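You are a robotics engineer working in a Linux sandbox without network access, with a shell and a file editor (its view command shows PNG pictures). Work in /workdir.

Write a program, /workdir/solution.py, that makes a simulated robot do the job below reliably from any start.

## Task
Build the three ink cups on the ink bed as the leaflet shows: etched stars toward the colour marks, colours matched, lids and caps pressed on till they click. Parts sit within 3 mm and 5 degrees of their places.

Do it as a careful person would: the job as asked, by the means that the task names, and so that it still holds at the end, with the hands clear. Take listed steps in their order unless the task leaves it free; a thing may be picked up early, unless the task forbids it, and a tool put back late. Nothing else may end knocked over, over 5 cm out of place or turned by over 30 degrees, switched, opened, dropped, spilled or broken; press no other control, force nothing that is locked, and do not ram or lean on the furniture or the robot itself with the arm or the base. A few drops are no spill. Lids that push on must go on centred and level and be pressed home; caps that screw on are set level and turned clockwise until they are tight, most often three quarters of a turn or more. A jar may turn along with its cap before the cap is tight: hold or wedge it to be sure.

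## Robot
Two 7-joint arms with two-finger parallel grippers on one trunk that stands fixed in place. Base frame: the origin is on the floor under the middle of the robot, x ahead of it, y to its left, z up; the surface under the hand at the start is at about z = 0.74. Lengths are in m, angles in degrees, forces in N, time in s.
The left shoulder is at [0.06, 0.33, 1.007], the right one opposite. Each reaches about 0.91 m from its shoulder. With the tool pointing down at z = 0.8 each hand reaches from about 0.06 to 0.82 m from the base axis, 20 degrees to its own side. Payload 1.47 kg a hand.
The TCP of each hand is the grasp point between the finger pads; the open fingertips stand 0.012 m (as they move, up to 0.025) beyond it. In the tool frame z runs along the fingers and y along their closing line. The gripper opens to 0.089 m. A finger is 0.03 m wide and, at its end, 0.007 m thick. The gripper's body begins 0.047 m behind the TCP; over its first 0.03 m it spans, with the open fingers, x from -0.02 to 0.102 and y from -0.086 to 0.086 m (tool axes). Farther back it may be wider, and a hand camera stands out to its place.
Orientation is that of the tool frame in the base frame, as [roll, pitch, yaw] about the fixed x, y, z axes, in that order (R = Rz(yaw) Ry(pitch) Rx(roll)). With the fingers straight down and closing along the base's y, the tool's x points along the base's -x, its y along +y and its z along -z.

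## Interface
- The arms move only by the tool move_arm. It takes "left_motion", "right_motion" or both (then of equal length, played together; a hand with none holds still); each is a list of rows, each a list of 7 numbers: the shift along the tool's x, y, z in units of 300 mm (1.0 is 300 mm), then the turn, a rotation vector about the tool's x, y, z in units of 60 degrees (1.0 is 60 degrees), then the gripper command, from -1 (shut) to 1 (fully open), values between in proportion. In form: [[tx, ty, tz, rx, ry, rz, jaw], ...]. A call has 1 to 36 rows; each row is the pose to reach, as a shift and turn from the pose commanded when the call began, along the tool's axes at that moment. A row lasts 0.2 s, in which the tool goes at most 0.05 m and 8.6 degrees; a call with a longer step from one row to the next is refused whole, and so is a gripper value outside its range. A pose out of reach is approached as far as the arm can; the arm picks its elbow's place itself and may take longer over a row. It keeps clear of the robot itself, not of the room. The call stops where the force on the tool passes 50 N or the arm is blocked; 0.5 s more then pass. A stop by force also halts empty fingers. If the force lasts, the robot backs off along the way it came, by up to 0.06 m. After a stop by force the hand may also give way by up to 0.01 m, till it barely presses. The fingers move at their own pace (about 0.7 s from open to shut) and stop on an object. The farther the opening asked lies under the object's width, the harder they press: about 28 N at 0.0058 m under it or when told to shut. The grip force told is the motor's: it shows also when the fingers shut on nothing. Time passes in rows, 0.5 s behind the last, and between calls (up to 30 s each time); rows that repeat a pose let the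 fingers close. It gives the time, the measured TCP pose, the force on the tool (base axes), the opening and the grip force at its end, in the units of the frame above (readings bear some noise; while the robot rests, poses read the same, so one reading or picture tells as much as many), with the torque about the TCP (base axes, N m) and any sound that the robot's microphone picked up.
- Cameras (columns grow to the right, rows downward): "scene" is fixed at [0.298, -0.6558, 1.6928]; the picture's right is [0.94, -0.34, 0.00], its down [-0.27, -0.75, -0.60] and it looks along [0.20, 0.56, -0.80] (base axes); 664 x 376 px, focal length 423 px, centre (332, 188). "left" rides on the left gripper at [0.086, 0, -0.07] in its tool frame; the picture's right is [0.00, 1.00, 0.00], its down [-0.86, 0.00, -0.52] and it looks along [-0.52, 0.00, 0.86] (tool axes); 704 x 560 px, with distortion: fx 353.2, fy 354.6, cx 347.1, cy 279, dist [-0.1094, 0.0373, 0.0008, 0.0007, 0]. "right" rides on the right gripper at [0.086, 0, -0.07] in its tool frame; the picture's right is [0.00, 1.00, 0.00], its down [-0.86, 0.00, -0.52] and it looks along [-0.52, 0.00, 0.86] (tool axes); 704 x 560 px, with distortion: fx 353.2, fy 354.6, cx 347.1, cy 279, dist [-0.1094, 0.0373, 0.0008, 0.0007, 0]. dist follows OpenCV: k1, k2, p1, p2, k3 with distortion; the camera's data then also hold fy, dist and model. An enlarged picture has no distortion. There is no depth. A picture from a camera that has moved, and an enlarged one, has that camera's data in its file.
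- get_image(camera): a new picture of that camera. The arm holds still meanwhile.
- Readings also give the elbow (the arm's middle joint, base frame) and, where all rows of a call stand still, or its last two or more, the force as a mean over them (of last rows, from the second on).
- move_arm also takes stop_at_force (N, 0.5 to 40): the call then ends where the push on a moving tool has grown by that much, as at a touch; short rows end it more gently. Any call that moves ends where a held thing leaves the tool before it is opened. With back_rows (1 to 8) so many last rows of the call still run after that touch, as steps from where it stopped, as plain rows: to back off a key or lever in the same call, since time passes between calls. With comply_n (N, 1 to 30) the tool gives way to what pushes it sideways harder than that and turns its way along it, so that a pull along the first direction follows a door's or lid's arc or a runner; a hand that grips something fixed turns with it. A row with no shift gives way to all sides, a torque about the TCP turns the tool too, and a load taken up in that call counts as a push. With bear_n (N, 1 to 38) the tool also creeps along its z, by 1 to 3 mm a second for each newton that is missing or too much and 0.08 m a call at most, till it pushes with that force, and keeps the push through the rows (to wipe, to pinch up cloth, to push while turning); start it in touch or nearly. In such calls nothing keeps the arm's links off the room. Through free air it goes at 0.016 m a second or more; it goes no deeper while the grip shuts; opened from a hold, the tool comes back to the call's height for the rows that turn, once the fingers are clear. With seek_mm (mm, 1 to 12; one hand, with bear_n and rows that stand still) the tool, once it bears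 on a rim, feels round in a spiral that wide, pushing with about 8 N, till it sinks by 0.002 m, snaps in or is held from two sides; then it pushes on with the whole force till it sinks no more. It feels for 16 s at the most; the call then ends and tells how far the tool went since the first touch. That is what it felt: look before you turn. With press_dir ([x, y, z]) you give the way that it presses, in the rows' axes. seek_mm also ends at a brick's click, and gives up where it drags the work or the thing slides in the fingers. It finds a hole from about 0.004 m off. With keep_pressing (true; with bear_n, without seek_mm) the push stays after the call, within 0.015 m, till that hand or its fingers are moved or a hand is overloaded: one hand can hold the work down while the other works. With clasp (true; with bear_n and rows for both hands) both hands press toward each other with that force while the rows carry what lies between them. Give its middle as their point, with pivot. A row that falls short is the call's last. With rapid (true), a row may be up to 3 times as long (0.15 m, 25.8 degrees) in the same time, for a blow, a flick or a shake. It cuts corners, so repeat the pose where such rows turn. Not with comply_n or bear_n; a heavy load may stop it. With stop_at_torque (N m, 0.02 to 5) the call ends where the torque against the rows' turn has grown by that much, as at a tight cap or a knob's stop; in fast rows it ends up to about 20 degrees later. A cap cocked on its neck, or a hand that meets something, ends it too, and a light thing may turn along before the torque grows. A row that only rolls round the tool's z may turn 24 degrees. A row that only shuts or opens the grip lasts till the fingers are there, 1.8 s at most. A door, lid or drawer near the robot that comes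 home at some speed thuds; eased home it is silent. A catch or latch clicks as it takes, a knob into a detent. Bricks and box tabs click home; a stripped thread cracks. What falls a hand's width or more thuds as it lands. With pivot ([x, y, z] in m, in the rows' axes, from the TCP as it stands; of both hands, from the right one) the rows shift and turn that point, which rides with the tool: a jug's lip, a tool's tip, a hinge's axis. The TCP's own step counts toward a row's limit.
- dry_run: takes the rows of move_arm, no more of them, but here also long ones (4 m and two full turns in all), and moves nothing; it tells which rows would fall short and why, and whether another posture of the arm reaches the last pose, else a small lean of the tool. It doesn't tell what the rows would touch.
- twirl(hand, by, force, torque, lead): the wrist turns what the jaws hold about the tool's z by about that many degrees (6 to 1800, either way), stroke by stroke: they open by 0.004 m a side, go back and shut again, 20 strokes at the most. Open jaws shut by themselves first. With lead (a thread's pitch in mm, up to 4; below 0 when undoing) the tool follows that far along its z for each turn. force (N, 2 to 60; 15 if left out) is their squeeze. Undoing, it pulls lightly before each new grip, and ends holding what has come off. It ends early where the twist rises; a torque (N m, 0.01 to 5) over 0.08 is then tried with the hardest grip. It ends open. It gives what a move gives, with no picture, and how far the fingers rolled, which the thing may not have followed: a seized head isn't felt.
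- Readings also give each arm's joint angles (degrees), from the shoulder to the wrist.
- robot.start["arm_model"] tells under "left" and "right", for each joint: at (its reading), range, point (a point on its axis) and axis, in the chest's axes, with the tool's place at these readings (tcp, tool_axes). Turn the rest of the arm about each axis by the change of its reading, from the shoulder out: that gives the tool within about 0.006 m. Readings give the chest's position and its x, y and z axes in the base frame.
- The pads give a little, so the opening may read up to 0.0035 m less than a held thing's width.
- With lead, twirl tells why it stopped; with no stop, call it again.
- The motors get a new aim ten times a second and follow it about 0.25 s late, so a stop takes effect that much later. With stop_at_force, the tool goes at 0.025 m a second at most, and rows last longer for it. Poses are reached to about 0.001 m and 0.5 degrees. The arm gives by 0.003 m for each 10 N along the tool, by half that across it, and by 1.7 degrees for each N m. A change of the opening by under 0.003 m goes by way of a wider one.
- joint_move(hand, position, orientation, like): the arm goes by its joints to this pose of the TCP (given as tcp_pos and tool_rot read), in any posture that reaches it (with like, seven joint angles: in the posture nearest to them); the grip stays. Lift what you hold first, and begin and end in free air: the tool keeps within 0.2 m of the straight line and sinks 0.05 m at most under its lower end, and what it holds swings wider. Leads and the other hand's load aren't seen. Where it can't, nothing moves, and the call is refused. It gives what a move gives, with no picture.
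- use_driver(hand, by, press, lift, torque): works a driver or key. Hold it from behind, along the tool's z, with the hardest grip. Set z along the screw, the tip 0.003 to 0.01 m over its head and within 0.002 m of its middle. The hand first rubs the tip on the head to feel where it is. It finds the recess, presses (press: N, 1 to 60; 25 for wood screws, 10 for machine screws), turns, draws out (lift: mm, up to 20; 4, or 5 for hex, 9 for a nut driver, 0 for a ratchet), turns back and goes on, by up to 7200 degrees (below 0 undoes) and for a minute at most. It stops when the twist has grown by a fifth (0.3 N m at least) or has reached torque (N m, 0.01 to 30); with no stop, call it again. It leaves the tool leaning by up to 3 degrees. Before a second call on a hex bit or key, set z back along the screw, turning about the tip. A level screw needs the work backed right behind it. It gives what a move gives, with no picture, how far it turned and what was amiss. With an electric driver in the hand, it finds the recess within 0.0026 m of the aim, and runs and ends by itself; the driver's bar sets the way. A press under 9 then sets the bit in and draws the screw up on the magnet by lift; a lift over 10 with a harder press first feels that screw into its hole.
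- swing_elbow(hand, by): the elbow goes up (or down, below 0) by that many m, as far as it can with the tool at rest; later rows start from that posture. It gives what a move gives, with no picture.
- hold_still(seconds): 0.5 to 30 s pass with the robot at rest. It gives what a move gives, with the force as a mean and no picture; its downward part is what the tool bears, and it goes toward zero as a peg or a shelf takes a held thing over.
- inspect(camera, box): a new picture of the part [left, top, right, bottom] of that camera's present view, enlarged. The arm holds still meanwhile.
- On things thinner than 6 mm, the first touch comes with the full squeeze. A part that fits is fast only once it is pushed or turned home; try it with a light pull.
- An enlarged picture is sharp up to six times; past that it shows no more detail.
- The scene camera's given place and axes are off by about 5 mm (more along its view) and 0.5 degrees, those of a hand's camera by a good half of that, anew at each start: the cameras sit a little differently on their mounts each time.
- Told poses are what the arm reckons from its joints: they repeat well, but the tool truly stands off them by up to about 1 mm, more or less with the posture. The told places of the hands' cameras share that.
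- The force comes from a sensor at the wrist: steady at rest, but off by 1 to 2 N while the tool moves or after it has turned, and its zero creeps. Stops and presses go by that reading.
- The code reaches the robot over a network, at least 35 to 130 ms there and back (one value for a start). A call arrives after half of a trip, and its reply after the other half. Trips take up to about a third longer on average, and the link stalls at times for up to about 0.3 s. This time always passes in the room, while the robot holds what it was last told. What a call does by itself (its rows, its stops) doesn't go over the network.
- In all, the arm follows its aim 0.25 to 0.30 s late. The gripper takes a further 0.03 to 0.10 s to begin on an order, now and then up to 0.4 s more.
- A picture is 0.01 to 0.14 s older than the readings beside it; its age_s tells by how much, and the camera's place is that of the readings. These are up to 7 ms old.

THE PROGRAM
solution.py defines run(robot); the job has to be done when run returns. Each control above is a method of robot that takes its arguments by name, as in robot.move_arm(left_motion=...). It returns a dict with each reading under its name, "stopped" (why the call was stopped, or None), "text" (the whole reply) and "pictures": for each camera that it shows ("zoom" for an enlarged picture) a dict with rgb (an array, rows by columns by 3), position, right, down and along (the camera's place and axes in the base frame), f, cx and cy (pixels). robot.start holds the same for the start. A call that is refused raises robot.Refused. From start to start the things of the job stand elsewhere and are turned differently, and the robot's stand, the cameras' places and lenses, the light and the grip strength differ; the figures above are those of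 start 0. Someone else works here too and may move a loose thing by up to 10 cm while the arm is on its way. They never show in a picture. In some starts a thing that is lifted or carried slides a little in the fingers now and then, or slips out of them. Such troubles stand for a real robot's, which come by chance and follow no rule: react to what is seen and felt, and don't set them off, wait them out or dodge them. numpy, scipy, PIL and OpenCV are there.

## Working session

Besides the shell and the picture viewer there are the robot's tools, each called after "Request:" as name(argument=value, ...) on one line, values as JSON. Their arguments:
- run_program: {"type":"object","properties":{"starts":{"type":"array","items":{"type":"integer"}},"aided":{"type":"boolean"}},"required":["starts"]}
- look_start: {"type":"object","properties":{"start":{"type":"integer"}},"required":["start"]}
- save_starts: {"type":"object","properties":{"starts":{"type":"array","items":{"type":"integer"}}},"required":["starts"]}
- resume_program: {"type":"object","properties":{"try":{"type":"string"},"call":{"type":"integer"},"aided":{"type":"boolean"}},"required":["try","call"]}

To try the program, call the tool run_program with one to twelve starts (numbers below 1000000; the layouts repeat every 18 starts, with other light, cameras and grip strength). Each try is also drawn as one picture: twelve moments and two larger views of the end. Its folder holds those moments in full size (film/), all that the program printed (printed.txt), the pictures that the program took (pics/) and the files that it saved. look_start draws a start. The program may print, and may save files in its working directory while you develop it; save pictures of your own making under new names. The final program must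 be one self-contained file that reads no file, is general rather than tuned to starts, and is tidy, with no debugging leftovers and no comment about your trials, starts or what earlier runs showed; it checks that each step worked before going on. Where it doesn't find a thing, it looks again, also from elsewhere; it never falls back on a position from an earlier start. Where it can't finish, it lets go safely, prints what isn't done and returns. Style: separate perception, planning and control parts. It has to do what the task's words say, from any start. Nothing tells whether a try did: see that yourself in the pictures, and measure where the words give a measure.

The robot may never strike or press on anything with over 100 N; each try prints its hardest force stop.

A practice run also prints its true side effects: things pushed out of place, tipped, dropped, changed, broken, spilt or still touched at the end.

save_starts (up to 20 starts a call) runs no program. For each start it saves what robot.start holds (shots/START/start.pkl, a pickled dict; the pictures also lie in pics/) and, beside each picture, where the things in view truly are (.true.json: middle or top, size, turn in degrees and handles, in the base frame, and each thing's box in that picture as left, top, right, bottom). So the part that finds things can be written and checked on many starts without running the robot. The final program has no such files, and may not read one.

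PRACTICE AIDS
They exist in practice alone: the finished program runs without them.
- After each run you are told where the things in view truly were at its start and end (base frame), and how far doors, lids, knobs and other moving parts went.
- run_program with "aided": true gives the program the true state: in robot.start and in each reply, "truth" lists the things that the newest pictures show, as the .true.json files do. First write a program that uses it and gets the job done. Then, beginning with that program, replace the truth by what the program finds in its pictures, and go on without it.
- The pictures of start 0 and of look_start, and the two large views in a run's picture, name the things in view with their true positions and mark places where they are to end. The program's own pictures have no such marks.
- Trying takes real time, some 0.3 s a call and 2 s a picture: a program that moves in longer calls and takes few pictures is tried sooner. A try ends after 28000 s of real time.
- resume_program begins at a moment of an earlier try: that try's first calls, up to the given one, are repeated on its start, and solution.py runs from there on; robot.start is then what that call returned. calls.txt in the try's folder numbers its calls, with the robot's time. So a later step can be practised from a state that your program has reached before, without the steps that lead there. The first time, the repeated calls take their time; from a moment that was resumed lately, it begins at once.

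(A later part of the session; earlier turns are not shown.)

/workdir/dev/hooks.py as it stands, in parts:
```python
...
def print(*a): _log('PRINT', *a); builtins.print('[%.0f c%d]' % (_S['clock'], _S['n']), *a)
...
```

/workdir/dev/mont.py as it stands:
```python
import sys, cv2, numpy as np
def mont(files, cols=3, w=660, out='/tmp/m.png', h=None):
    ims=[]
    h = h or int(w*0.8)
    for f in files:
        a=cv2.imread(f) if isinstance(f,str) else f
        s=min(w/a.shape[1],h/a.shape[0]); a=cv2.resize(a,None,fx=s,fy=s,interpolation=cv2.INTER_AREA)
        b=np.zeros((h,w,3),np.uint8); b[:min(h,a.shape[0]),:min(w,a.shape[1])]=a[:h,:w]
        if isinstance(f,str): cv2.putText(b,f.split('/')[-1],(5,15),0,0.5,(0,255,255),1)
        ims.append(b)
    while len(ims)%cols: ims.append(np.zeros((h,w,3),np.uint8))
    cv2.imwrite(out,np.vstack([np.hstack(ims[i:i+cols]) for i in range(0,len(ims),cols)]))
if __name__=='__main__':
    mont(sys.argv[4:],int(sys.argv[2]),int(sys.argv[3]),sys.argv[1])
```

View /tmp/m.png

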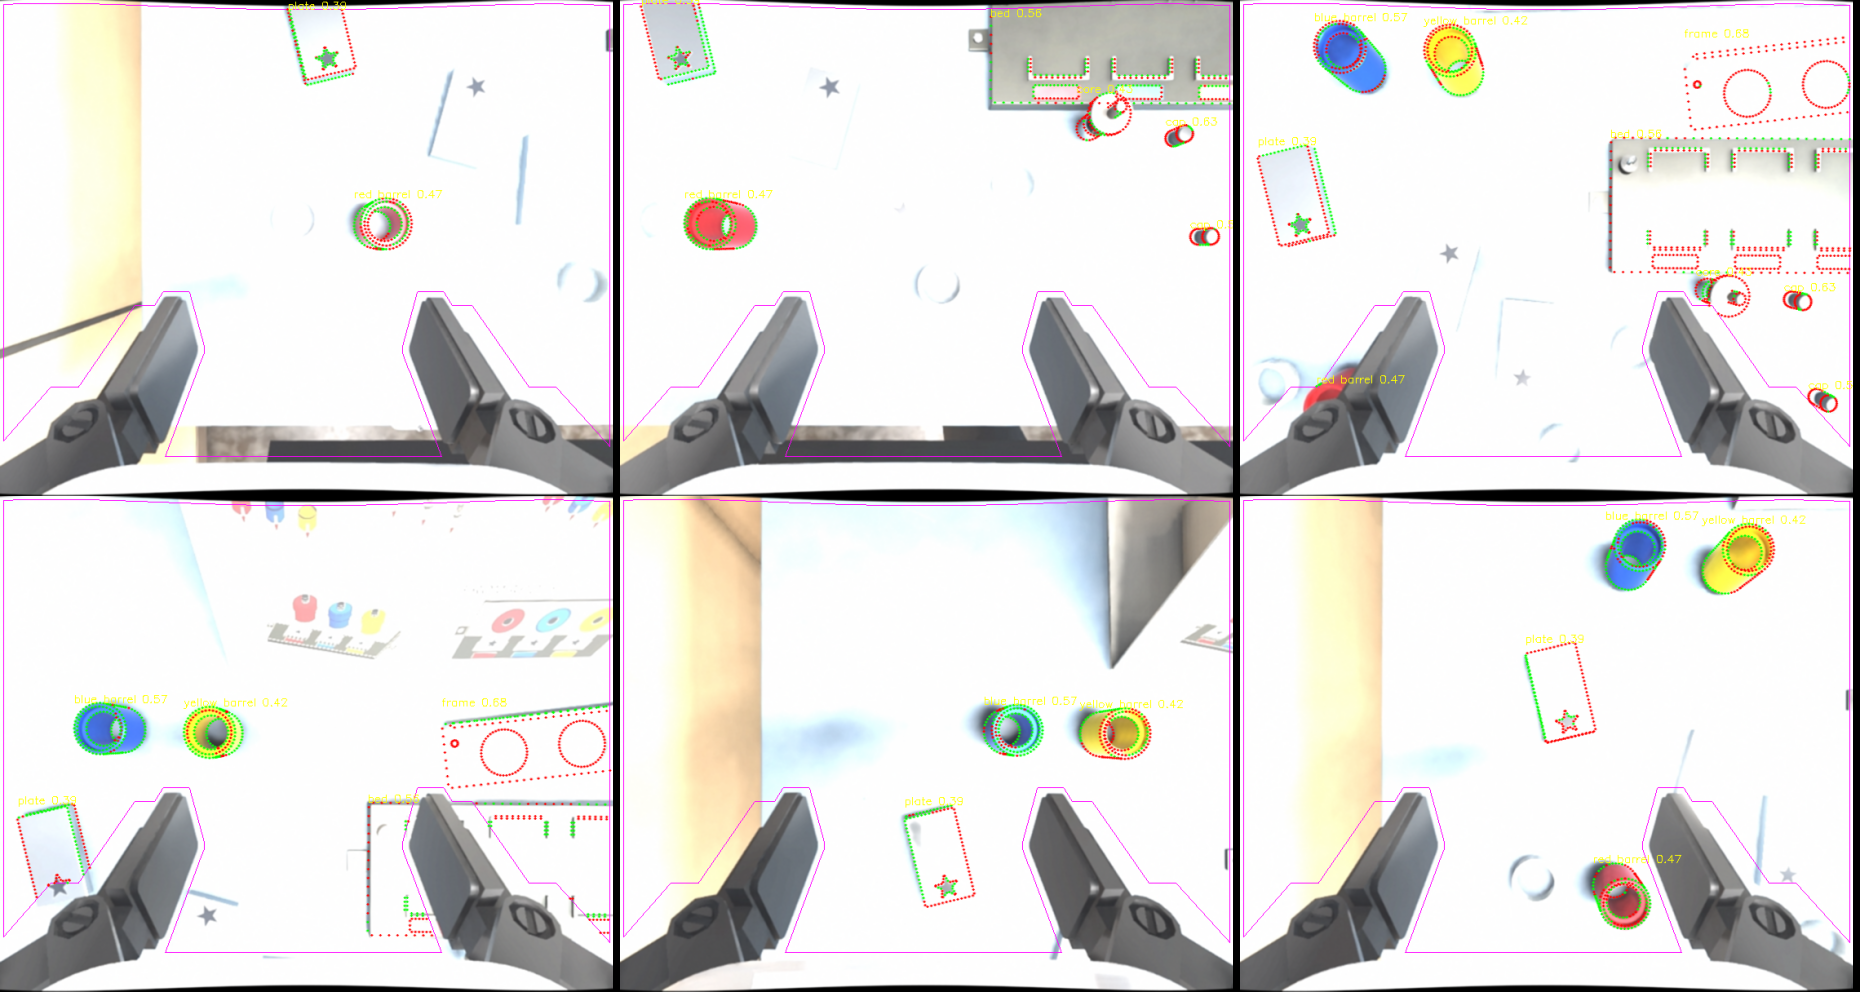

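```bash
cd /workdir/dev; cat > t53.py <<'E'
import cv2,glob,os,numpy as np
from mont import mont
r='/workdir/runs/040_start134/pics/'
print([(os.path.basename(f)[:-4],int(np.median(cv2.imread(f)))) for f in sorted(glob.glob(r+'*.png'))])
seen={}
for run in sorted(glob.glob('/workdir/runs/*_start*')):
    s=int(run.split('start')[-1]); fs=sorted(glob.glob(run+'/pics/*.png'))
    if s in seen or len(fs)<20: continue
    row=[]
    for h in ('left','right'):
        f=[x for x in fs if h in os.path.basename(x)]
        row+=[int(np.median(cv2.imread(f[0]))),int(np.median([np.median(cv2.imread(x)) for x in f[1:7]])) if len(f)>1 else -1]
    seen[s]=row
for L in range(18): print(L,{s:v for s,v in sorted(seen.items()) if s%18==L})
mont([cv2.imread(r+'000_%s.png'%h) for h in ('left','right','scene')],3,620,'/tmp/m.png')
E
python3 t53.py; ls /workdir/shots | tr '\n' ' '
```

```text
[('000_left', 255), ('000_right', 118), ('000_scene', 114), ('006_left', 255), ('008_left', 255), ('011_left', 255), ('013_left', 255), ('015_left', 255), ('018_left', 255), ('021_right', 139), ('024_right', 108), ('026_right', 116), ('028_right', 118), ('031_right', 124), ('033_right', 129), ('037_left', 255), ('039_left', 255), ('042_left', 255), ('045_right', 127), ('048_right', 123), ('050_right', 103), ('053_right', 118), ('055_right', 112), ('076_left', 255), ('078_left', 255), ('081_left', 254), ('083_left', 255), ('085_left', 255), ('088_left', 255), ('092_right', 125), ('095_right', 117), ('097_right', 114), ('099_right', 117), ('101_right', 114), ('104_right', 114), ('109_left', 255), ('111_left', 255), ('113_left', 254), ('115_left', 255), ('118_left', 255), ('120_left', 255), ('124_right', 123), ('127_right', 128), ('129_right', 119), ('131_right', 108), ('133_right', 112), ('136_right',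 136)]
0 {0: [110, 109, 126, 122], 18: [111, 113, 125, 127], 108: [99, 95, 106, 95], 126: [84, 92, 103, 109], 144: [116, 108, 118, 125]}
1 {1: [99, 98, 96, 108], 19: [121, 130, 138, 134], 109: [112, 115, 118, 116], 127: [111, 103, 132, 122], 145: [97, 102, 95, 105]}
2 {2: [98, 100, 118, 118], 20: [105, 95, 118, 123], 110: [109, 103, 103, 112], 128: [98, 97, 108, 108]}
3 {3: [120, 118, 120, 133], 21: [100, 100, 142, 147], 111: [96, 97, 96, 106], 129: [92, 99, 121, 119]}
4 {4: [120, 117, 136, 131], 22: [97, 93, 103, 109], 40: [87, 86, 89, 91], 112: [104, 105, 104, 99], 130: [101, 103, 111, 109]}
5 {5: [89, 96, 101, 115], 23: [71, 90, 110, 119], 113: [96, 94, 108, 111], 131: [90, 92, 105, 100]}
6 {6: [88, 87, 107, 103], 24: [98, 105, 102, 107], 114: [107, 107, 118, 115], 132: [97, 105, 131, 131]}
7 {7: [119, 107, 146, 145], 25: [97, 93, 97, 101], 115: [107, 93, 112, 106], 133: [107, 106, 154, 149]}
8 {8: [110, 115, 114, 118], 26: [109, 105, 109, 120], 116: [101, 112, 114, 114], 134: [255, 255, 118, 121]}
9 {9: [83, 85, 100, 97], 27: [117, 108, 102, 101], 117: [67, 71, 101, 105], 135: [110, 121, 112, 122]}
10 {10: [105, 105, 124, 122], 28: [93, 88, 99, 101], 100: [101, 100, 107, 105], 118: [90, 93, 142, 122], 136: [90, 95, 97, 106]}
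11 {11: [103, 100, 108, 113], 29: [96, 101, 101, 100], 101: [118, 117, 129, 135], 119: [77, 82, 110, 108], 137: [116, 102, 123, 123]}
12 {12: [85, 85, 113, 111], 30: [105, 110, 112, 113], 102: [110, 102, 149, 147], 120: [111, 107, 127, 128], 138: [101, 99, 106, 109]}
13 {13: [130, 139, 120, 126], 31: [96, 87, 96, 107], 103: [108, 106, 128, 129], 121: [117, 114, 129, 141], 139: [90, 91, 110, 105]}
14 {14: [117, 107, 98, 99], 32: [111, 115, 120, 126], 104: [109, 110, 110, 112], 122: [110, 113, 95, 105], 140: [99, 97, 93, 89]}
15 {15: [77, 89, 106, 104], 33: [93, 85, 97, 92], 105: [104, 96, 110, 102], 123: [97, 95, 126, 117], 141: [107, 97, 110, 113]}
16 {16: [96, 100, 103, 109], 34: [92, 95, 90, 95], 106: [92, 94, 104, 112], 124: [108, 115, 117, 119], 142: [110, 123, 124, 131]}
17 {17: [110, 111, 112, 123], 107: [124, 126, 143, 140], 125: [107, 116, 118, 121], 143: [94, 87, 115, 113]}
0 1 10 11 12 13 14 15 16 17 2 3 4 5 6 7 8 9 
```

View /tmp/m.png

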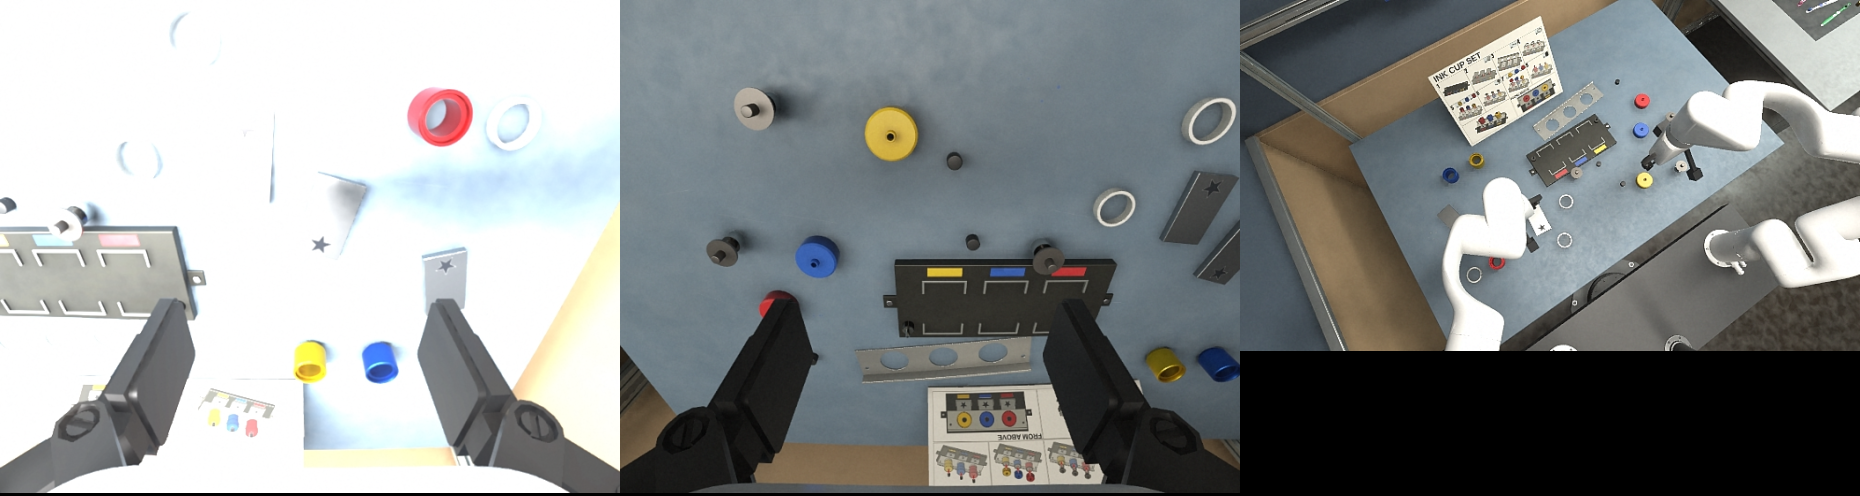

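Request:
save_starts(starts=[134,1000,1001,1002,1003,1004,1005,1006,1007,1008,1009,1010,1011,1012,1013,1014,1015,1016,1017,1018])

```text
shots/134: start.pkl, pics/000_scene.true.json, pics/000_right.true.json, pics/000_left.true.json
shots/1000: start.pkl, pics/000_scene.true.json, pics/000_right.true.json, pics/000_left.true.json
shots/1001: start.pkl, pics/000_scene.true.json, pics/000_right.true.json, pics/000_left.true.json
shots/1002: start.pkl, pics/000_scene.true.json, pics/000_right.true.json, pics/000_left.true.json
shots/1003: start.pkl, pics/000_scene.true.json, pics/000_right.true.json, pics/000_left.true.json
shots/1004: start.pkl, pics/000_scene.true.json, pics/000_right.true.json, pics/000_left.true.json
shots/1005: start.pkl, pics/000_scene.true.json, pics/000_right.true.json, pics/000_left.true.json
shots/1006: start.pkl, pics/000_scene.true.json, pics/000_right.true.json, pics/000_left.true.json
shots/1007: start.pkl, pics/000_scene.true.json, pics/000_right.true.json, pics/000_left.true.json
shots/1008: start.pkl, pics/000_scene.true.json, pics/000_right.true.json, pics/000_left.true.json
shots/1009: start.pkl, pics/000_scene.true.json, pics/000_right.true.json, pics/000_left.true.json
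shots/1010: start.pkl, pics/000_scene.true.json, pics/000_right.true.json, pics/000_left.true.json
shots/1011: start.pkl, pics/000_scene.true.json, pics/000_right.true.json, pics/000_left.true.json
shots/1012: start.pkl, pics/000_scene.true.json, pics/000_right.true.json, pics/000_left.true.json
shots/1013: start.pkl, pics/000_scene.true.json, pics/000_right.true.json, pics/000_left.true.json
shots/1014: start.pkl, pics/000_scene.true.json, pics/000_right.true.json, pics/000_left.true.json
shots/1015: start.pkl, pics/000_scene.true.json, pics/000_right.true.json, pics/000_left.true.json
shots/1016: start.pkl, pics/000_scene.true.json, pics/000_right.true.json, pics/000_left.true.json
shots/1017: start.pkl, pics/000_scene.true.json, pics/000_right.true.json, pics/000_left.true.json
shots/1018: start.pkl, pics/000_scene.true.json, pics/000_right.true.json, pics/000_left.true.json
```

```bash
cd /workdir; cat > dev/t54.py <<'E'
import cv2,glob,os,numpy as np
R={}
for d in glob.glob('/workdir/shots/*'):
    s=int(os.path.basename(d))
    R[s]=[int(np.median(cv2.imread(glob.glob(d+'/pics/*%s.png'%h)[0]))) for h in ('left','right','scene')]
A=np.array(list(R.values())); print(len(A),np.percentile(A,[0,5,50,95,100],axis=0).T)
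print({s:v for s,v in sorted(R.items()) if max(v)>160 or min(v)<62})
E
python3 dev/t54.py
```

```text
38 [[ 77.    84.7  101.5  128.3  255.  ]
 [ 86.    97.7  118.   137.5  147.  ]
 [ 68.    79.    97.   118.15 135.  ]]
{134: [255, 118, 114]}
```

Request:
save_starts(starts=[1019,1020,1021,1022,1023,1024,1025,1026,1027,1028,1029,1030,1031,1032,1033,1034,1035,1036,1037,1038])

```text
shots/1019: start.pkl, pics/000_scene.true.json, pics/000_right.true.json, pics/000_left.true.json
shots/1020: start.pkl, pics/000_scene.true.json, pics/000_right.true.json, pics/000_left.true.json
shots/1021: start.pkl, pics/000_scene.true.json, pics/000_right.true.json, pics/000_left.true.json
shots/1022: start.pkl, pics/000_scene.true.json, pics/000_right.true.json, pics/000_left.true.json
shots/1023: start.pkl, pics/000_scene.true.json, pics/000_right.true.json, pics/000_left.true.json
shots/1024: start.pkl, pics/000_scene.true.json, pics/000_right.true.json, pics/000_left.true.json
shots/1025: start.pkl, pics/000_scene.true.json, pics/000_right.true.json, pics/000_left.true.json
shots/1026: start.pkl, pics/000_scene.true.json, pics/000_right.true.json, pics/000_left.true.json
shots/1027: start.pkl, pics/000_scene.true.json, pics/000_right.true.json, pics/000_left.true.json
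shots/1028: start.pkl, pics/000_scene.true.json, pics/000_right.true.json, pics/000_left.true.json
shots/1029: start.pkl, pics/000_scene.true.json, pics/000_right.true.json, pics/000_left.true.json
shots/1030: start.pkl, pics/000_scene.true.json, pics/000_right.true.json, pics/000_left.true.json
shots/1031: start.pkl, pics/000_scene.true.json, pics/000_right.true.json, pics/000_left.true.json
shots/1032: start.pkl, pics/000_scene.true.json, pics/000_right.true.json, pics/000_left.true.json
shots/1033: start.pkl, pics/000_scene.true.json, pics/000_right.true.json, pics/000_left.true.json
shots/1034: start.pkl, pics/000_scene.true.json, pics/000_right.true.json, pics/000_left.true.json
shots/1035: start.pkl, pics/000_scene.true.json, pics/000_right.true.json, pics/000_left.true.json
shots/1036: start.pkl, pics/000_scene.true.json, pics/000_right.true.json, pics/000_left.true.json
shots/1037: start.pkl, pics/000_scene.true.json, pics/000_right.true.json, pics/000_left.true.json
shots/1038: start.pkl, pics/000_scene.true.json, pics/000_right.true.json, pics/000_left.true.json
```

Request:
save_starts(starts=[1039,1040,1041,1042,1043,1044,1045,1046,1047,1048,1049,1050,1051,1052,1053,1054,1055,1056,1057,1058])

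```text
shots/1039: start.pkl, pics/000_scene.true.json, pics/000_right.true.json, pics/000_left.true.json
shots/1040: start.pkl, pics/000_scene.true.json, pics/000_right.true.json, pics/000_left.true.json
shots/1041: start.pkl, pics/000_scene.true.json, pics/000_right.true.json, pics/000_left.true.json
shots/1042: start.pkl, pics/000_scene.true.json, pics/000_right.true.json, pics/000_left.true.json
shots/1043: start.pkl, pics/000_scene.true.json, pics/000_right.true.json, pics/000_left.true.json
shots/1044: start.pkl, pics/000_scene.true.json, pics/000_right.true.json, pics/000_left.true.json
shots/1045: start.pkl, pics/000_scene.true.json, pics/000_right.true.json, pics/000_left.true.json
shots/1046: start.pkl, pics/000_scene.true.json, pics/000_right.true.json, pics/000_left.true.json
shots/1047: start.pkl, pics/000_scene.true.json, pics/000_right.true.json, pics/000_left.true.json
shots/1048: start.pkl, pics/000_scene.true.json, pics/000_right.true.json, pics/000_left.true.json
shots/1049: start.pkl, pics/000_scene.true.json, pics/000_right.true.json, pics/000_left.true.json
shots/1050: start.pkl, pics/000_scene.true.json, pics/000_right.true.json, pics/000_left.true.json
shots/1051: start.pkl, pics/000_scene.true.json, pics/000_right.true.json, pics/000_left.true.json
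shots/1052: start.pkl, pics/000_scene.true.json, pics/000_right.true.json, pics/000_left.true.json
shots/1053: start.pkl, pics/000_scene.true.json, pics/000_right.true.json, pics/000_left.true.json
shots/1054: start.pkl, pics/000_scene.true.json, pics/000_right.true.json, pics/000_left.true.json
shots/1055: start.pkl, pics/000_scene.true.json, pics/000_right.true.json, pics/000_left.true.json
shots/1056: start.pkl, pics/000_scene.true.json, pics/000_right.true.json, pics/000_left.true.json
shots/1057: start.pkl, pics/000_scene.true.json, pics/000_right.true.json, pics/000_left.true.json
shots/1058: start.pkl, pics/000_scene.true.json, pics/000_right.true.json, pics/000_left.true.json
```

Request:
save_starts(starts=[1059,1060,1061,1062,1063,1064,1065,1066,1067,1068,1069,1070,1071,1072,1073,1074,1075,1076,1077,1078])

```text
shots/1059: start.pkl, pics/000_scene.true.json, pics/000_right.true.json, pics/000_left.true.json
shots/1060: start.pkl, pics/000_scene.true.json, pics/000_right.true.json, pics/000_left.true.json
shots/1061: start.pkl, pics/000_scene.true.json, pics/000_right.true.json, pics/000_left.true.json
shots/1062: start.pkl, pics/000_scene.true.json, pics/000_right.true.json, pics/000_left.true.json
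shots/1063: start.pkl, pics/000_scene.true.json, pics/000_right.true.json, pics/000_left.true.json
shots/1064: start.pkl, pics/000_scene.true.json, pics/000_right.true.json, pics/000_left.true.json
shots/1065: start.pkl, pics/000_scene.true.json, pics/000_right.true.json, pics/000_left.true.json
shots/1066: start.pkl, pics/000_scene.true.json, pics/000_right.true.json, pics/000_left.true.json
shots/1067: start.pkl, pics/000_scene.true.json, pics/000_right.true.json, pics/000_left.true.json
shots/1068: start.pkl, pics/000_scene.true.json, pics/000_right.true.json, pics/000_left.true.json
shots/1069: start.pkl, pics/000_scene.true.json, pics/000_right.true.json, pics/000_left.true.json
shots/1070: start.pkl, pics/000_scene.true.json, pics/000_right.true.json, pics/000_left.true.json
shots/1071: start.pkl, pics/000_scene.true.json, pics/000_right.true.json, pics/000_left.true.json
shots/1072: start.pkl, pics/000_scene.true.json, pics/000_right.true.json, pics/000_left.true.json
shots/1073: start.pkl, pics/000_scene.true.json, pics/000_right.true.json, pics/000_left.true.json
shots/1074: start.pkl, pics/000_scene.true.json, pics/000_right.true.json, pics/000_left.true.json
shots/1075: start.pkl, pics/000_scene.true.json, pics/000_right.true.json, pics/000_left.true.json
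shots/1076: start.pkl, pics/000_scene.true.json, pics/000_right.true.json, pics/000_left.true.json
shots/1077: start.pkl, pics/000_scene.true.json, pics/000_right.true.json, pics/000_left.true.json
shots/1078: start.pkl, pics/000_scene.true.json, pics/000_right.true.json, pics/000_left.true.json
```

Request:
save_starts(starts=[1079,1080,1081,1082,1083,1084,1085,1086,1087,1088,1089,1090,1091,1092,1093,1094,1095,1096,1097,1098])

```text
shots/1079: start.pkl, pics/000_scene.true.json, pics/000_right.true.json, pics/000_left.true.json
shots/1080: start.pkl, pics/000_scene.true.json, pics/000_right.true.json, pics/000_left.true.json
shots/1081: start.pkl, pics/000_scene.true.json, pics/000_right.true.json, pics/000_left.true.json
shots/1082: start.pkl, pics/000_scene.true.json, pics/000_right.true.json, pics/000_left.true.json
shots/1083: start.pkl, pics/000_scene.true.json, pics/000_right.true.json, pics/000_left.true.json
shots/1084: start.pkl, pics/000_scene.true.json, pics/000_right.true.json, pics/000_left.true.json
shots/1085: start.pkl, pics/000_scene.true.json, pics/000_right.true.json, pics/000_left.true.json
shots/1086: start.pkl, pics/000_scene.true.json, pics/000_right.true.json, pics/000_left.true.json
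shots/1087: start.pkl, pics/000_scene.true.json, pics/000_right.true.json, pics/000_left.true.json
shots/1088: start.pkl, pics/000_scene.true.json, pics/000_right.true.json, pics/000_left.true.json
shots/1089: start.pkl, pics/000_scene.true.json, pics/000_right.true.json, pics/000_left.true.json
shots/1090: start.pkl, pics/000_scene.true.json, pics/000_right.true.json, pics/000_left.true.json
shots/1091: start.pkl, pics/000_scene.true.json, pics/000_right.true.json, pics/000_left.true.json
shots/1092: start.pkl, pics/000_scene.true.json, pics/000_right.true.json, pics/000_left.true.json
shots/1093: start.pkl, pics/000_scene.true.json, pics/000_right.true.json, pics/000_left.true.json
shots/1094: start.pkl, pics/000_scene.true.json, pics/000_right.true.json, pics/000_left.true.json
shots/1095: start.pkl, pics/000_scene.true.json, pics/000_right.true.json, pics/000_left.true.json
shots/1096: start.pkl, pics/000_scene.true.json, pics/000_right.true.json, pics/000_left.true.json
shots/1097: start.pkl, pics/000_scene.true.json, pics/000_right.true.json, pics/000_left.true.json
shots/1098: start.pkl, pics/000_scene.true.json, pics/000_right.true.json, pics/000_left.true.json
```

Request:
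save_starts(starts=[1099,1100,1101,1102,1103,1104,1105,1106,1107,1108,1109,1110,1111,1112,1113,1114,1115,1116,1117,1118])

```text
shots/1099: start.pkl, pics/000_scene.true.json, pics/000_right.true.json, pics/000_left.true.json
shots/1100: start.pkl, pics/000_scene.true.json, pics/000_right.true.json, pics/000_left.true.json
shots/1101: start.pkl, pics/000_scene.true.json, pics/000_right.true.json, pics/000_left.true.json
shots/1102: start.pkl, pics/000_scene.true.json, pics/000_right.true.json, pics/000_left.true.json
shots/1103: start.pkl, pics/000_scene.true.json, pics/000_right.true.json, pics/000_left.true.json
shots/1104: start.pkl, pics/000_scene.true.json, pics/000_right.true.json, pics/000_left.true.json
shots/1105: start.pkl, pics/000_scene.true.json, pics/000_right.true.json, pics/000_left.true.json
shots/1106: start.pkl, pics/000_scene.true.json, pics/000_right.true.json, pics/000_left.true.json
shots/1107: start.pkl, pics/000_scene.true.json, pics/000_right.true.json, pics/000_left.true.json
shots/1108: start.pkl, pics/000_scene.true.json, pics/000_right.true.json, pics/000_left.true.json
shots/1109: start.pkl, pics/000_scene.true.json, pics/000_right.true.json, pics/000_left.true.json
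shots/1110: start.pkl, pics/000_scene.true.json, pics/000_right.true.json, pics/000_left.true.json
shots/1111: start.pkl, pics/000_scene.true.json, pics/000_right.true.json, pics/000_left.true.json
shots/1112: start.pkl, pics/000_scene.true.json, pics/000_right.true.json, pics/000_left.true.json
shots/1113: start.pkl, pics/000_scene.true.json, pics/000_right.true.json, pics/000_left.true.json
shots/1114: start.pkl, pics/000_scene.true.json, pics/000_right.true.json, pics/000_left.true.json
shots/1115: start.pkl, pics/000_scene.true.json, pics/000_right.true.json, pics/000_left.true.json
shots/1116: start.pkl, pics/000_scene.true.json, pics/000_right.true.json, pics/000_left.true.json
shots/1117: start.pkl, pics/000_scene.true.json, pics/000_right.true.json, pics/000_left.true.json
shots/1118: start.pkl, pics/000_scene.true.json, pics/000_right.true.json, pics/000_left.true.json
```

```bash
cd /workdir; python3 dev/t54.py
```

```text
138 [[ 72.    84.85 101.   120.15 255.  ]
 [ 81.    95.85 112.   133.15 148.  ]
 [ 52.    74.85 101.   119.6  172.  ]]
{134: [255, 118, 114], 1056: [87, 100, 52], 1078: [107, 120, 172], 1095: [96, 100, 58]}
```

```bash
cd /workdir; sed -n '/^class Reach/,/^class Grip/p' src/c_planning.py | head -130; grep -n "def \|^class " src/c_planning.py | tr '\n' ' '
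```

```text
class Reach:
    """Which tool poses one arm can take."""
    TO_WRIST, WRIST_OFFSET = 247.0, 76.0
    SHORTEST, EASY, LONGEST = 215.0, 615.0, 640.0      # from the shoulder to the wrist's joint
    TWIST = 170.0                                      # of the azimuth against the arm's heading

    def __init__(self, shoulder):
        self.shoulder = shoulder
        self.parking = np.array([shoulder[0] + 290, shoulder[1] * 1.3, 1000, 0, 10, 0])

    def wrist(self, poses):
        along = poses[..., :3, 2]
        behind = poses[..., :3, 3] - self.TO_WRIST * along
        aside = self.shoulder - behind
        aside = aside - along * (aside * along).sum(-1, keepdims=True)
        return behind + self.WRIST_OFFSET * aside / np.linalg.norm(aside, axis=-1, keepdims=True)

    def stretch(self, poses):
        return np.linalg.norm(self.wrist(poses) - self.shoulder, axis=-1)

    def heading(self, places):
        way = places[..., :3] - self.shoulder
        return np.degrees(np.arctan2(way[..., 1], way[..., 0]))

    def distance(self, place):
        return np.linalg.norm((place[:3] - self.shoulder)[:2])

    def cost(self, poses):
        """How awkward it is to work at these poses and just above them; infinite out of reach."""
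        stretch = np.maximum(self.stretch(poses), self.stretch(pose_of(40 * UP) @ poses))
        azimuth = np.degrees(np.arctan2(poses[..., 0, 1], -poses[..., 1, 1]))
        twist = np.abs(wrapped(azimuth - self.heading(poses[..., 3])))
        cost = (np.maximum(stretch - self.EASY, 0) / 18) ** 2 + (np.maximum(300 - stretch, 0) / 70) ** 2
        possible = (stretch > self.SHORTEST) & (stretch < self.LONGEST) & (twist < self.TWIST)
        return np.where(possible, cost + (twist / 170) ** 2, np.inf)

    def stance(self, pose):
        return stance_of(pose, self.heading(pose[:3, 3]))

    def nearer(self, stance, by):
        way = (self.shoulder - stance[:3]) * [1, 1, 0]
        return shifted(stance, by * way / np.linalg.norm(way))

    def eased(self, stance):
        """The stance half way to one, at the same height, in which all joints have room."""
        plain = np.r_[self.nearer(stance, self.distance(stance) - 480)[:3], self.heading(stance), 20, 0]
        return (stance + plain) / 2

    def drawn_in(self, stance):
        """The stance, moved level toward the shoulder as far as it must be."""
        for _ in range(8):
            excess = self.stretch(tool_pose(stance)) - self.LONGEST
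            if excess < 0.1:
                break
            stance = self.nearer(stance, excess)
        return stance


def arm_balls(reach, pose, opening, load=None):
    """Balls that stand for the hand, for the forearm and for what the hand holds at this pose."""
    balls = hand_balls(round(opening))
    if load is not None:
        points = carried(load.pose, load.shape.surface)
        balls = np.vstack([balls, np.c_[points, np.zeros(len(points))]])
    wrist = reach.wrist(pose)
    forearm = wrist + np.linspace(0, 0.4, 6)[:, None] * (reach.shoulder - wrist)
    return np.vstack([np.c_[carried(pose, balls[:, :3]), balls[:, 3]], np.c_[forearm, np.full(6, 60.0)]])


def clearances(balls, things, table):
    """The balls' distances from the table and from each thing that is near them."""
    lowest = balls[:, 2] - balls[:, 3]
    gaps = [lowest.min() - table.z]
    for thing in things:
        corners = thing.corners
        near = (balls[:, :3] + balls[:, 3:] > corners.min(0) - 30) & (balls[:, :3] - balls[:, 3:] < corners.max(0) + 30)
        near = balls[near.all(1)]
        if len(near):
            gaps.append((thing.distance(near[:, :3]) - near[:, 3]).min())
    return np.array(gaps)


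SPINS = np.array([upright(0, 0, 0, yaw) for yaw in range(0, 360, 10)])


def spins_of(shape, pose):
    """The poses that are all the same to a thing of this shape; the first has its y axis level."""
    return pose @ upright(0, 0, 0, bearing(pose[2])) @ SPINS if shape.is_round else pose[None]


class Site:
    """The ways in which the hands can take a thing that has one of these poses, or set it down so.

    The cost of the tool's lean is 1 at the angle given as steep. A thing may be let go from as high as
    the drop, where the hand would else touch the table. Coming things count as if they were there.
    """

    def __init__(self, planner, thing, poses, grips, taking=False, steep=np.inf, drop=0.0, costs=0.0, coming=()):
        self.planner, self.thing, self.pose, self.grips, self.coming = planner, thing, poses[0], grips, list(coming)
        self.poses = poses @ np.array([grip.entry if taking else grip.hold for grip in grips])[:, None]
        widths, lift = np.array([grip.width for grip in grips]), np.zeros(self.poses.shape[:2])
        for width in set(widths):
            balls, heights = outermost_balls(width), self.poses[widths == width, :, 2]
            lowest = (heights[..., :3] @ balls[:, :3].T - balls[:, 3]).min(-1) + heights[..., 3]
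            lift[widths == width] = np.maximum(planner.world.table.z + 1.2 - lowest, 0)
        self.poses[..., 2, 3] += lift
        roll = np.degrees(np.arcsin(np.clip(self.poses[..., 2, 1], -1, 1)))
        lean = np.degrees(np.arccos(np.clip(-self.poses[..., 2, 2], -1, 1)))
        ease = np.where((lift <= drop + 0.5) & (np.abs(roll) < 40) & (lean < 85),
                        costs + lift / 3 + (roll / 25) ** 2 + (lean / steep) ** 2, np.inf)
        self.costs = {hand: ease + reach.cost(self.poses) for hand, reach in planner.reaches.items()}
        self.bounds = {hand: costs.min(1) for hand, costs in self.costs.items()}
        self.grip_costs = np.array([grip.cost for grip in grips])
        self.stands = {}

    def stand(self, hand, index):
        """The cost and the tool pose of the best way with this hand and grip."""
        if (hand, index) not in self.stands:
            best, costs = (np.inf, None), self.costs[hand][index]
            others = self.planner.obstacles(hand, self.thing) + self.coming
            for spin in np.argsort(costs)[:len(SPINS)]:
                if costs[spin] >= best[0]:
                    break
                pose = self.poses[index, spin]
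                cost = costs[spin] + self.planner.crowding(hand, pose, self.grips[index], others)
                best = (cost, pose) if cost < best[0] else best
            self.stands[hand, index] = best
        return self.stands[hand, index]

    def least_cost(self):
10:def lattice(corners, spacing): 20:def hand_balls(opening): 26:def outermost_balls(width): 33:class Grip: 42:    def opening(self): 45:    def is_shut_on_it(self, opening): 49:def pinch(place, width, azimuth, lean): 58:def rib_grips(): 72:def grips_of(shape): 87:def all_grips_of(shape): 106:class Reach: 112:    def __init__(self, shoulder): 116:    def wrist(self, poses): 123:    def stretch(self, poses): 126:    def heading(self, places): 130:    def distance(self, place): 133:    def cost(self, poses): 142:    def stance(self, pose): 145:    def nearer(self, stance, by): 149:    def eased(self, stance): 154:    def drawn_in(self, stance): 164:def arm_balls(reach, pose, opening, load=None): 175:def clearances(balls, things, table): 191:def spins_of(shape, pose): 196:class Site: 203:    def __init__(self, planner, thing, poses, grips, taking=False, steep=np.inf, drop=0.0, costs=0.0, coming=()): 221:    def stand(self, hand, index): 235:    def least_cost(self): 243:class InHand: 246:    def __init__(self, hand, thing, grip): 250:    def stand(self, hand, index): 254:def ranked(bounds): 259:class Carry: 270:    def goal(self): 276:class Pull: 285:class Planner: 291:    def __init__(self, reaches, world): 297:    def obstacles(self, hand, *without): 302:    def crowding(self, hand, pose, grip, others): 310:    def can_stand(self, hand, stance, opening, thing=None): 315:    def spare_room(self, hand, stance, opening, load=None): 321:    def free_spots(self, thing, apart=25): 336:    def site(self, thing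, pose, **options): 339:    def can_take(self, part): 344:    def bounds(source, target): 349:    def carry(self, source, target, limit=np.inf): 360:    def carry_by_stop(self, source, target, limit=np.inf, coming=()): 377:    def fitting(self, step, parts): 390:    def making_way(self, stages): 405:    def landing(self, source, spot, tilt): 418:    def ways_down(self, source, tilt): 420:        def remoteness(spot): 431:    def righting(self, thing, pose, stops): 444:    def tidying(self, things): 449:    def way_out(self, hand, thing, grip): 454:    def huddle(self, parts): 460:    def next_step(self, stage): 466:    def next_carry(self, stages): 479:    def pulls_by(self, hand, plate, place): 493:    def next_pull(self): 503:    def lookout(self, hand, stance, opening, load=None): 510:    def first_clear(self, hand, stance, opening, load=None): 520:    def entry(self, hand, goal): 525:    def ways(self, hand, start, goal): 536:    def route(self, hand, start, goal, opening, load=None): 556:def between(stances, length, angle): 566:def stance_to_hold(load, pose, like): 575:def approach_to(pick, thing, grip): 583:def viewpoint(point, azimuth, lean, distance): 
```

```bash
cd /workdir; sed -n '/^class Planner/,/    def spare_room/p' src/c_planning.py | head -30; sed -n '/    # Carries/,/^def stance_to_hold/p' src/c_planning.py
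```

```text
class Planner:
    """Chooses what to carry next, and the hands, grips, stops on the table and routes for it."""
    STOP_COST = 4.0
    ELBOW_ROOM = 300.0          # between a working hand and a parked one
    HIGH = 940.0                # where a hand can swing about freely

    def __init__(self, reaches, world):
        self.reaches, self.world = reaches, world
        self.failed = []        # hands and tool poses at which something went wrong

    # Room

    def obstacles(self, hand, *without):
        parked = [Thing(PARKED_HAND, upright(*reach.parking[:3]))
                  for other, reach in self.reaches.items() if other != hand]
        return [thing for thing in self.world.things if thing not in without] + parked

    def crowding(self, hand, pose, grip, others):
        """The cost of how close the opened hand comes to things; infinite if it would touch one."""
        if any(other.shape is PARKED_HAND and gap(other.pose, pose) < self.ELBOW_ROOM for other in others):
            return np.inf
        gaps = clearances(arm_balls(self.reaches[hand], pose, grip.opening), others, self.world.table)
        repeats = sum(other == hand and np.abs(twist_of(inverse(pose) @ old)).max() < 15 for other, old in self.failed)
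        return (np.maximum(9 - gaps[1:], 0) ** 2).sum() / 25 + 2.0 * repeats if gaps.min() > 1.0 else np.inf

    def can_stand(self, hand, stance, opening, thing=None):
        pose, reach = tool_pose(stance), self.reaches[hand]
        gaps = clearances(arm_balls(reach, pose, opening), self.obstacles(hand, thing), self.world.table)
        return gaps[0] > -2 and gaps[1:].min(initial=0) > -0.8 and reach.stretch(pose) < reach.LONGEST + 4

    # Carries

    def site(self, thing, pose, **options):
        return Site(self, thing, spins_of(thing.shape, pose), grips_of(thing.shape), **options)

    def can_take(self, part):
        """Whether a hand can take a part with a grip that it can be fitted with."""
        return self.site(part, part.pose, taking=True).least_cost() < np.inf

    @staticmethod
    def bounds(source, target):
        """For each hand and grip, a cost that a carry between two sites cannot undercut."""
        own = source.grip_costs + gap(source.pose, target.pose) / 600
        return {hand: own + source.bounds[hand] + target.bounds[hand] for hand in source.bounds}

    def carry(self, source, target, limit=np.inf):
        """The cheapest carry between two sites, if one costs less than the limit."""
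        best = None
        for cost, hand, index in ranked(self.bounds(source, target)):
            for site in source, target:
                cost += site.stand(hand, index)[0] - site.bounds[hand][index] if cost < limit else 0
            if cost < limit:
                limit, best = cost, Carry(cost, source.thing, hand, source.grips[index],
                                          source.stand(hand, index)[1], target.stand(hand, index)[1])
        return best

    def carry_by_stop(self, source, target, limit=np.inf, coming=()):
        """The first of two carries by way of a stop on the table, if they cost less than the limit."""
        stops, best = [], None
        for spot in self.free_spots(source.thing):
            down, up = self.site(source.thing, spot), self.site(source.thing, spot, taking=True, coming=coming)
            legs = [min(map(np.min, self.bounds(*leg).values())) for leg in ((source, down), (up, target))]
            stops.append((sum(legs) + self.STOP_COST, down, up))
        for rank, (bound, down, up) in enumerate(sorted(stops, key=lambda stop: stop[0])[:60]):
            if bound >= limit or best and rank > 12:
                break
            first = self.carry(source, down, limit - self.STOP_COST)
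            second = first and self.carry(up, target, limit - self.STOP_COST - first.cost)
            if second:
                limit = first.cost + second.cost + self.STOP_COST
                best = replace(first, cost=limit)
        return best

    def fitting(self, step, parts):
        """The first carry on the cheapest way by which one of the parts gets to a step's seat."""
        seat, best = self.world.seat_of(step), None
        sites = [(self.site(part, part.pose, taking=True), self.site(part, seat, steep=18)) for part in parts]
        for source, target in sites:
            best = self.carry(source, target, best.cost if best else np.inf) or best
        best = best and replace(best, step=step)
        for least, source, target in sorted(((source.least_cost(), source, target) for source, target in sites),
                                            key=lambda option: option[0]):
            if least + target.least_cost() + self.STOP_COST + 0.5 < (best.cost if best else np.inf):
                best = self.carry_by_stop(source, target, best.cost if best else np.inf) or best
        return best

    def making_way(self, stages):
        """A carry that takes a part out of a nook that the stages to come would make, if there is such a part."""
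        seats, coming = {key: thing.pose for key, thing in self.world.seated.items()}, []
        for step in (step for stage in stages for step in stage):
            seats[step.key] = seats[step.base_key] @ upright(*step.place)
            coming.append(Thing(step.shape, seats[step.key]))
        for part in self.world.loose():
            if part.shape is not stages[0][0].shape and self.world.bed.plan_distance(part.middle) < 160:
                now, later = (self.site(part, part.pose, taking=True, coming=things) for things in ((), coming))
                if later.least_cost() > now.least_cost() + self.STOP_COST:
                    carry = self.carry_by_stop(now, self.site(part, seats[part.shape, 1], steep=18), coming=coming)
                    if carry is not None:
                        return carry
        return None

    def landing(self, source, spot, tilt):
        """The site from which a thing that is let go comes to rest on a spot at this tilt."""
        shape, spins = source.thing.shape, SPINS if source.thing.shape.is_round else SPINS[:1]
        shares, leeway = np.array([0, -0.5, 0.5, -1, 1]), STEADY_TILTS[shape]
        tilts = leeway * shares
        if tilt:
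            headings = [reach.heading(spot[:3, 3]) for reach in self.reaches.values()]
            spins = [upright(0, 0, 0, heading + side) for heading in headings for side in (-90, 90)]
            tilts, shares = np.r_[tilt + 16 * shares, -tilt + 16 * shares], np.tile(shares, 2)
        poses = np.array([spot @ spin @ shape.resting(turned((0, angle, 0))) for spin in spins for angle in tilts])
        costs = np.tile(4 * shares ** 2, len(spins))
        return Site(self, source.thing, poses, source.grips, steep=45, drop=10, costs=costs)

    def ways_down(self, source, tilt):
        """Carries that leave a thing on the table at this tilt, not far off, the cheapest first."""
        def remoteness(spot):
            return gap(spot, source.pose) / 2 + min(abs(self.reaches[hand].distance(spot[:3, 3]) - 500)
                                                    for hand in source.bounds)

        for apart, choice in ((60, np.s_[:10]), (25, np.s_[:120:4])):
            spots = sorted(self.free_spots(source.thing, apart), key=remoteness)[choice]
            carries = [self.carry(source, self.landing(source, spot, tilt)) for spot in spots]
            if any(carries):
                break
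        return sorted(filter(None, carries), key=lambda carry: carry.cost)

    def righting(self, thing, pose, stops):
        """The first carry of a way that leaves a thing upright on the table, after so many stops in other attitudes."""
        source = Site(self, thing, spins_of(thing.shape, pose), all_grips_of(thing.shape), taking=True, steep=45)
        grips = [grip for grip, *bounds in zip(source.grips, *source.bounds.values()) if min(bounds) < np.inf]
        if not grips or source.least_cost() == np.inf:
            return None
        source = Site(self, thing, spins_of(thing.shape, pose), grips, taking=True, steep=45)
        tilts = [tilt for tilt in REST_TILTS[thing.shape][1:] if tilt < slant_of(pose) + 45] if stops else [0]
        for carry in (carry for tilt in tilts for carry in self.ways_down(source, tilt)[:2]):
            if not stops or self.righting(thing, carry.goal.at_rest(self.world.table.z), stops - 1):
                return carry
        return None

    def tidying(self, things):
        """The first carry that helps to stand one of the things upright on a free spot."""
        carries = (self.righting(thing, thing.pose, stops) for thing in things for stops in range(3))
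        return next(filter(None, carries), None)

    def way_out(self, hand, thing, grip):
        """A carry by which a hand sets what it holds down on the table, upright if it can."""
        source = InHand(hand, thing, grip)
        return next((carry for tilt in REST_TILTS[thing.shape] for carry in self.ways_down(source, tilt)), None)

    def huddle(self, parts):
        """The loose things close to those of the parts that no hand can take as it must, and then these parts."""
        parts = [part for part in parts if not self.can_take(part)]
        return [other for other in self.world.loose()
                if any(other is not part and other.distance_from(part) < 60 for part in parts)] + parts

    def next_step(self, stage):
        """The row is filled from the end that is farther from the parts."""
        offsets = [part.middle[1] - self.world.bed.pose[1, 3] for step in stage for part in self.world.parts_for(step)]
        middle = [step for step in stage if step.station == 1 and len(stage) < 3]
        return (middle or stage)[-1 if sum(offsets) > 0 else 0]

    def next_carry(self, stages):
        """What to do next: stand fallen parts up, make way, fit a part, or else clear the room round one."""
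        world, step = self.world, self.next_step(stages[0])
        fallen = [part for part in world.loose() if world.is_astray(part) and part.shape is not FRAME]
        carry = self.tidying(sorted(fallen, key=lambda part: -part.middle[2]))
        if carry is None and step.shape is not PLATE:
            carry = self.making_way(stages)
        parts = world.parts_for(step)
        return (carry or self.fitting(step, filter(world.is_astray, parts)) or self.fitting(step, parts)
                or self.tidying(self.huddle(parts)))

    # Pulls

    def pulls_by(self, hand, plate, place):
        """The ways in which a hand can draw a plate, by a place on its top, to where it can be taken."""
        reach, others = self.reaches[hand], [other for other in self.world.things if other is not plate]
        pose = min((pinch(place, 0, reach.heading(place), lean) for lean in (35, 45, 55)), key=reach.cost)
        press = reach.stance(pose)
        for turn, length in product((0, -35, 35, -70, 70), (50, 75, 100)):
            way = -length * turned((press[3] + turn) * UP)[:, 0]
            shifts = np.linspace(0, 1, 6)[:, None] * way
            swept = carried(plate.pose, PLATE.outline[:, :3]) + shifts[1:, None]
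            room = min(other.plan_distance(swept).min() for other in others)
            if room > 5 and all(self.can_stand(hand, shifted(press, shift), 0, plate) for shift in shifts):
                taking = self.site(plate, pose_of(way) @ plate.pose, taking=True).least_cost()
                yield Pull(taking + reach.cost(pose) + 40 / room, plate, hand, press, way)

    def next_pull(self):
        """The best way, if there is one, to slide a plate that lies too far off into a hand's reach."""
        pulls = [pull for part in self.world.loose()
                 if part.shape is PLATE and not self.world.is_astray(part) and not self.can_take(part)
                 for hand, x, y in product(self.reaches, (-36, 0, 36), (-14, 14))
                 for pull in self.pulls_by(hand, part, carried(part.pose, (x, y, PLATE.height)))]
        return min((pull for pull in pulls if pull.cost < np.inf), key=lambda pull: pull.cost, default=None)

    # Routes

    def lookout(self, hand, stance, opening, load=None):
        """A stance over a working one, from which the hand's camera sees the work past what it holds."""
        azimuth, lean = np.radians(stance[3:5])
        back = 0 if load is None else -60 * np.tan(max(lean, 0)) * np.array([np.cos(azimuth), np.sin(azimuth), 0])
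        rise = 40 if load is not None and load.shape is FRAME else 85       # the frame hides the pins from any height
        return self.first_clear(hand, shifted(stance, back + rise * UP), opening, load)

    def first_clear(self, hand, stance, opening, load=None):
        """The lowest stance in reach, from this one upward, that keeps its distance from everything."""
        for _ in range(40):
            option = self.reaches[hand].drawn_in(stance)
            room = self.spare_room(hand, option, opening, load)
            if room >= 0 or stance[2] > self.HIGH + 200:
                break
            stance = shifted(stance, np.clip(1 - room, 5, 25) * UP)
        return option

    def entry(self, hand, goal):
        """A high stance on the way from the parking place to a goal."""
        reach, stance = self.reaches[hand], np.r_[goal[:2], max(goal[2], self.HIGH), goal[3:5], 0]
        return self.first_clear(hand, reach.nearer(stance, max(reach.distance(stance) - 620, 0)), FULL_OPENING)

    def ways(self, hand, start, goal):
        """Level ways between two stances: straight, bent to either side, and by a place with room to turn."""
        reach, middle = self.reaches[hand], (start + goal) / 2
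        aside = turned((bearing(goal - start) + 90) * UP)[:, 0]
        yield [start, goal]
        for offset in (-60, 60, -130, 130):
            yield [start, shifted(middle, offset * aside), goal]
        for depth in (120, 240):
            hub = reach.nearer(middle, min(depth, reach.distance(middle) - 380))[:3]
            yield [start, np.r_[hub, start[3:]], np.r_[hub, goal[3:]], goal]

    def route(self, hand, start, goal, opening, load=None):
        """Stances that lead from the start over what is between to the goal; a load is carried low and gently."""
        reach, table = self.reaches[hand], self.world.table
        level, stride = (max(start[2], goal[2]), 40) if load is None else (min(start[2], goal[2]), 25)
        least, best = np.inf, None
        for way in self.ways(hand, *(np.r_[end[:2], level, end[3:]] for end in (start, goal))):
            stances = between(way, stride, 8)
            cost = len(stances) + sum(max(90 - table.margin(stance), 0) / 10 + max(330 - reach.distance(stance), 0) / 10
                                      for stance in stances if load is not None)
            heights = []
            for stance in stances:
                if cost < least:
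                    heights.append(self.first_clear(hand, stance, opening, load)[2])
                    cost += (heights[-1] - level) / 12 if heights[-1] < self.HIGH + 200 else np.inf
            if cost < least:
                heights = np.max([np.r_[heights[:1], heights[:-1]], heights, np.r_[heights[1:], heights[-1:]]], 0)
                least, best = cost, [np.r_[stance[:2], z, stance[3:]] for stance, z in zip(stances, heights)]
        return best and [reach.drawn_in(stance) for stance in between([start, *best, goal], stride, 8)[1:] or [goal]]


def between(stances, length, angle):
    """The stances, with others between them so that no step is longer than this."""
    path = [stances[0]]
    for start, end in zip(stances, stances[1:]):
        change = end - start
        count = int(np.ceil(max(np.linalg.norm(change[:3]) / length, np.abs(change[3:]).sum() / angle) - 1e-6))
        path += [start + change * (k + 1) / count for k in range(count)]
    return path


def stance_to_hold(load, pose, like):
```

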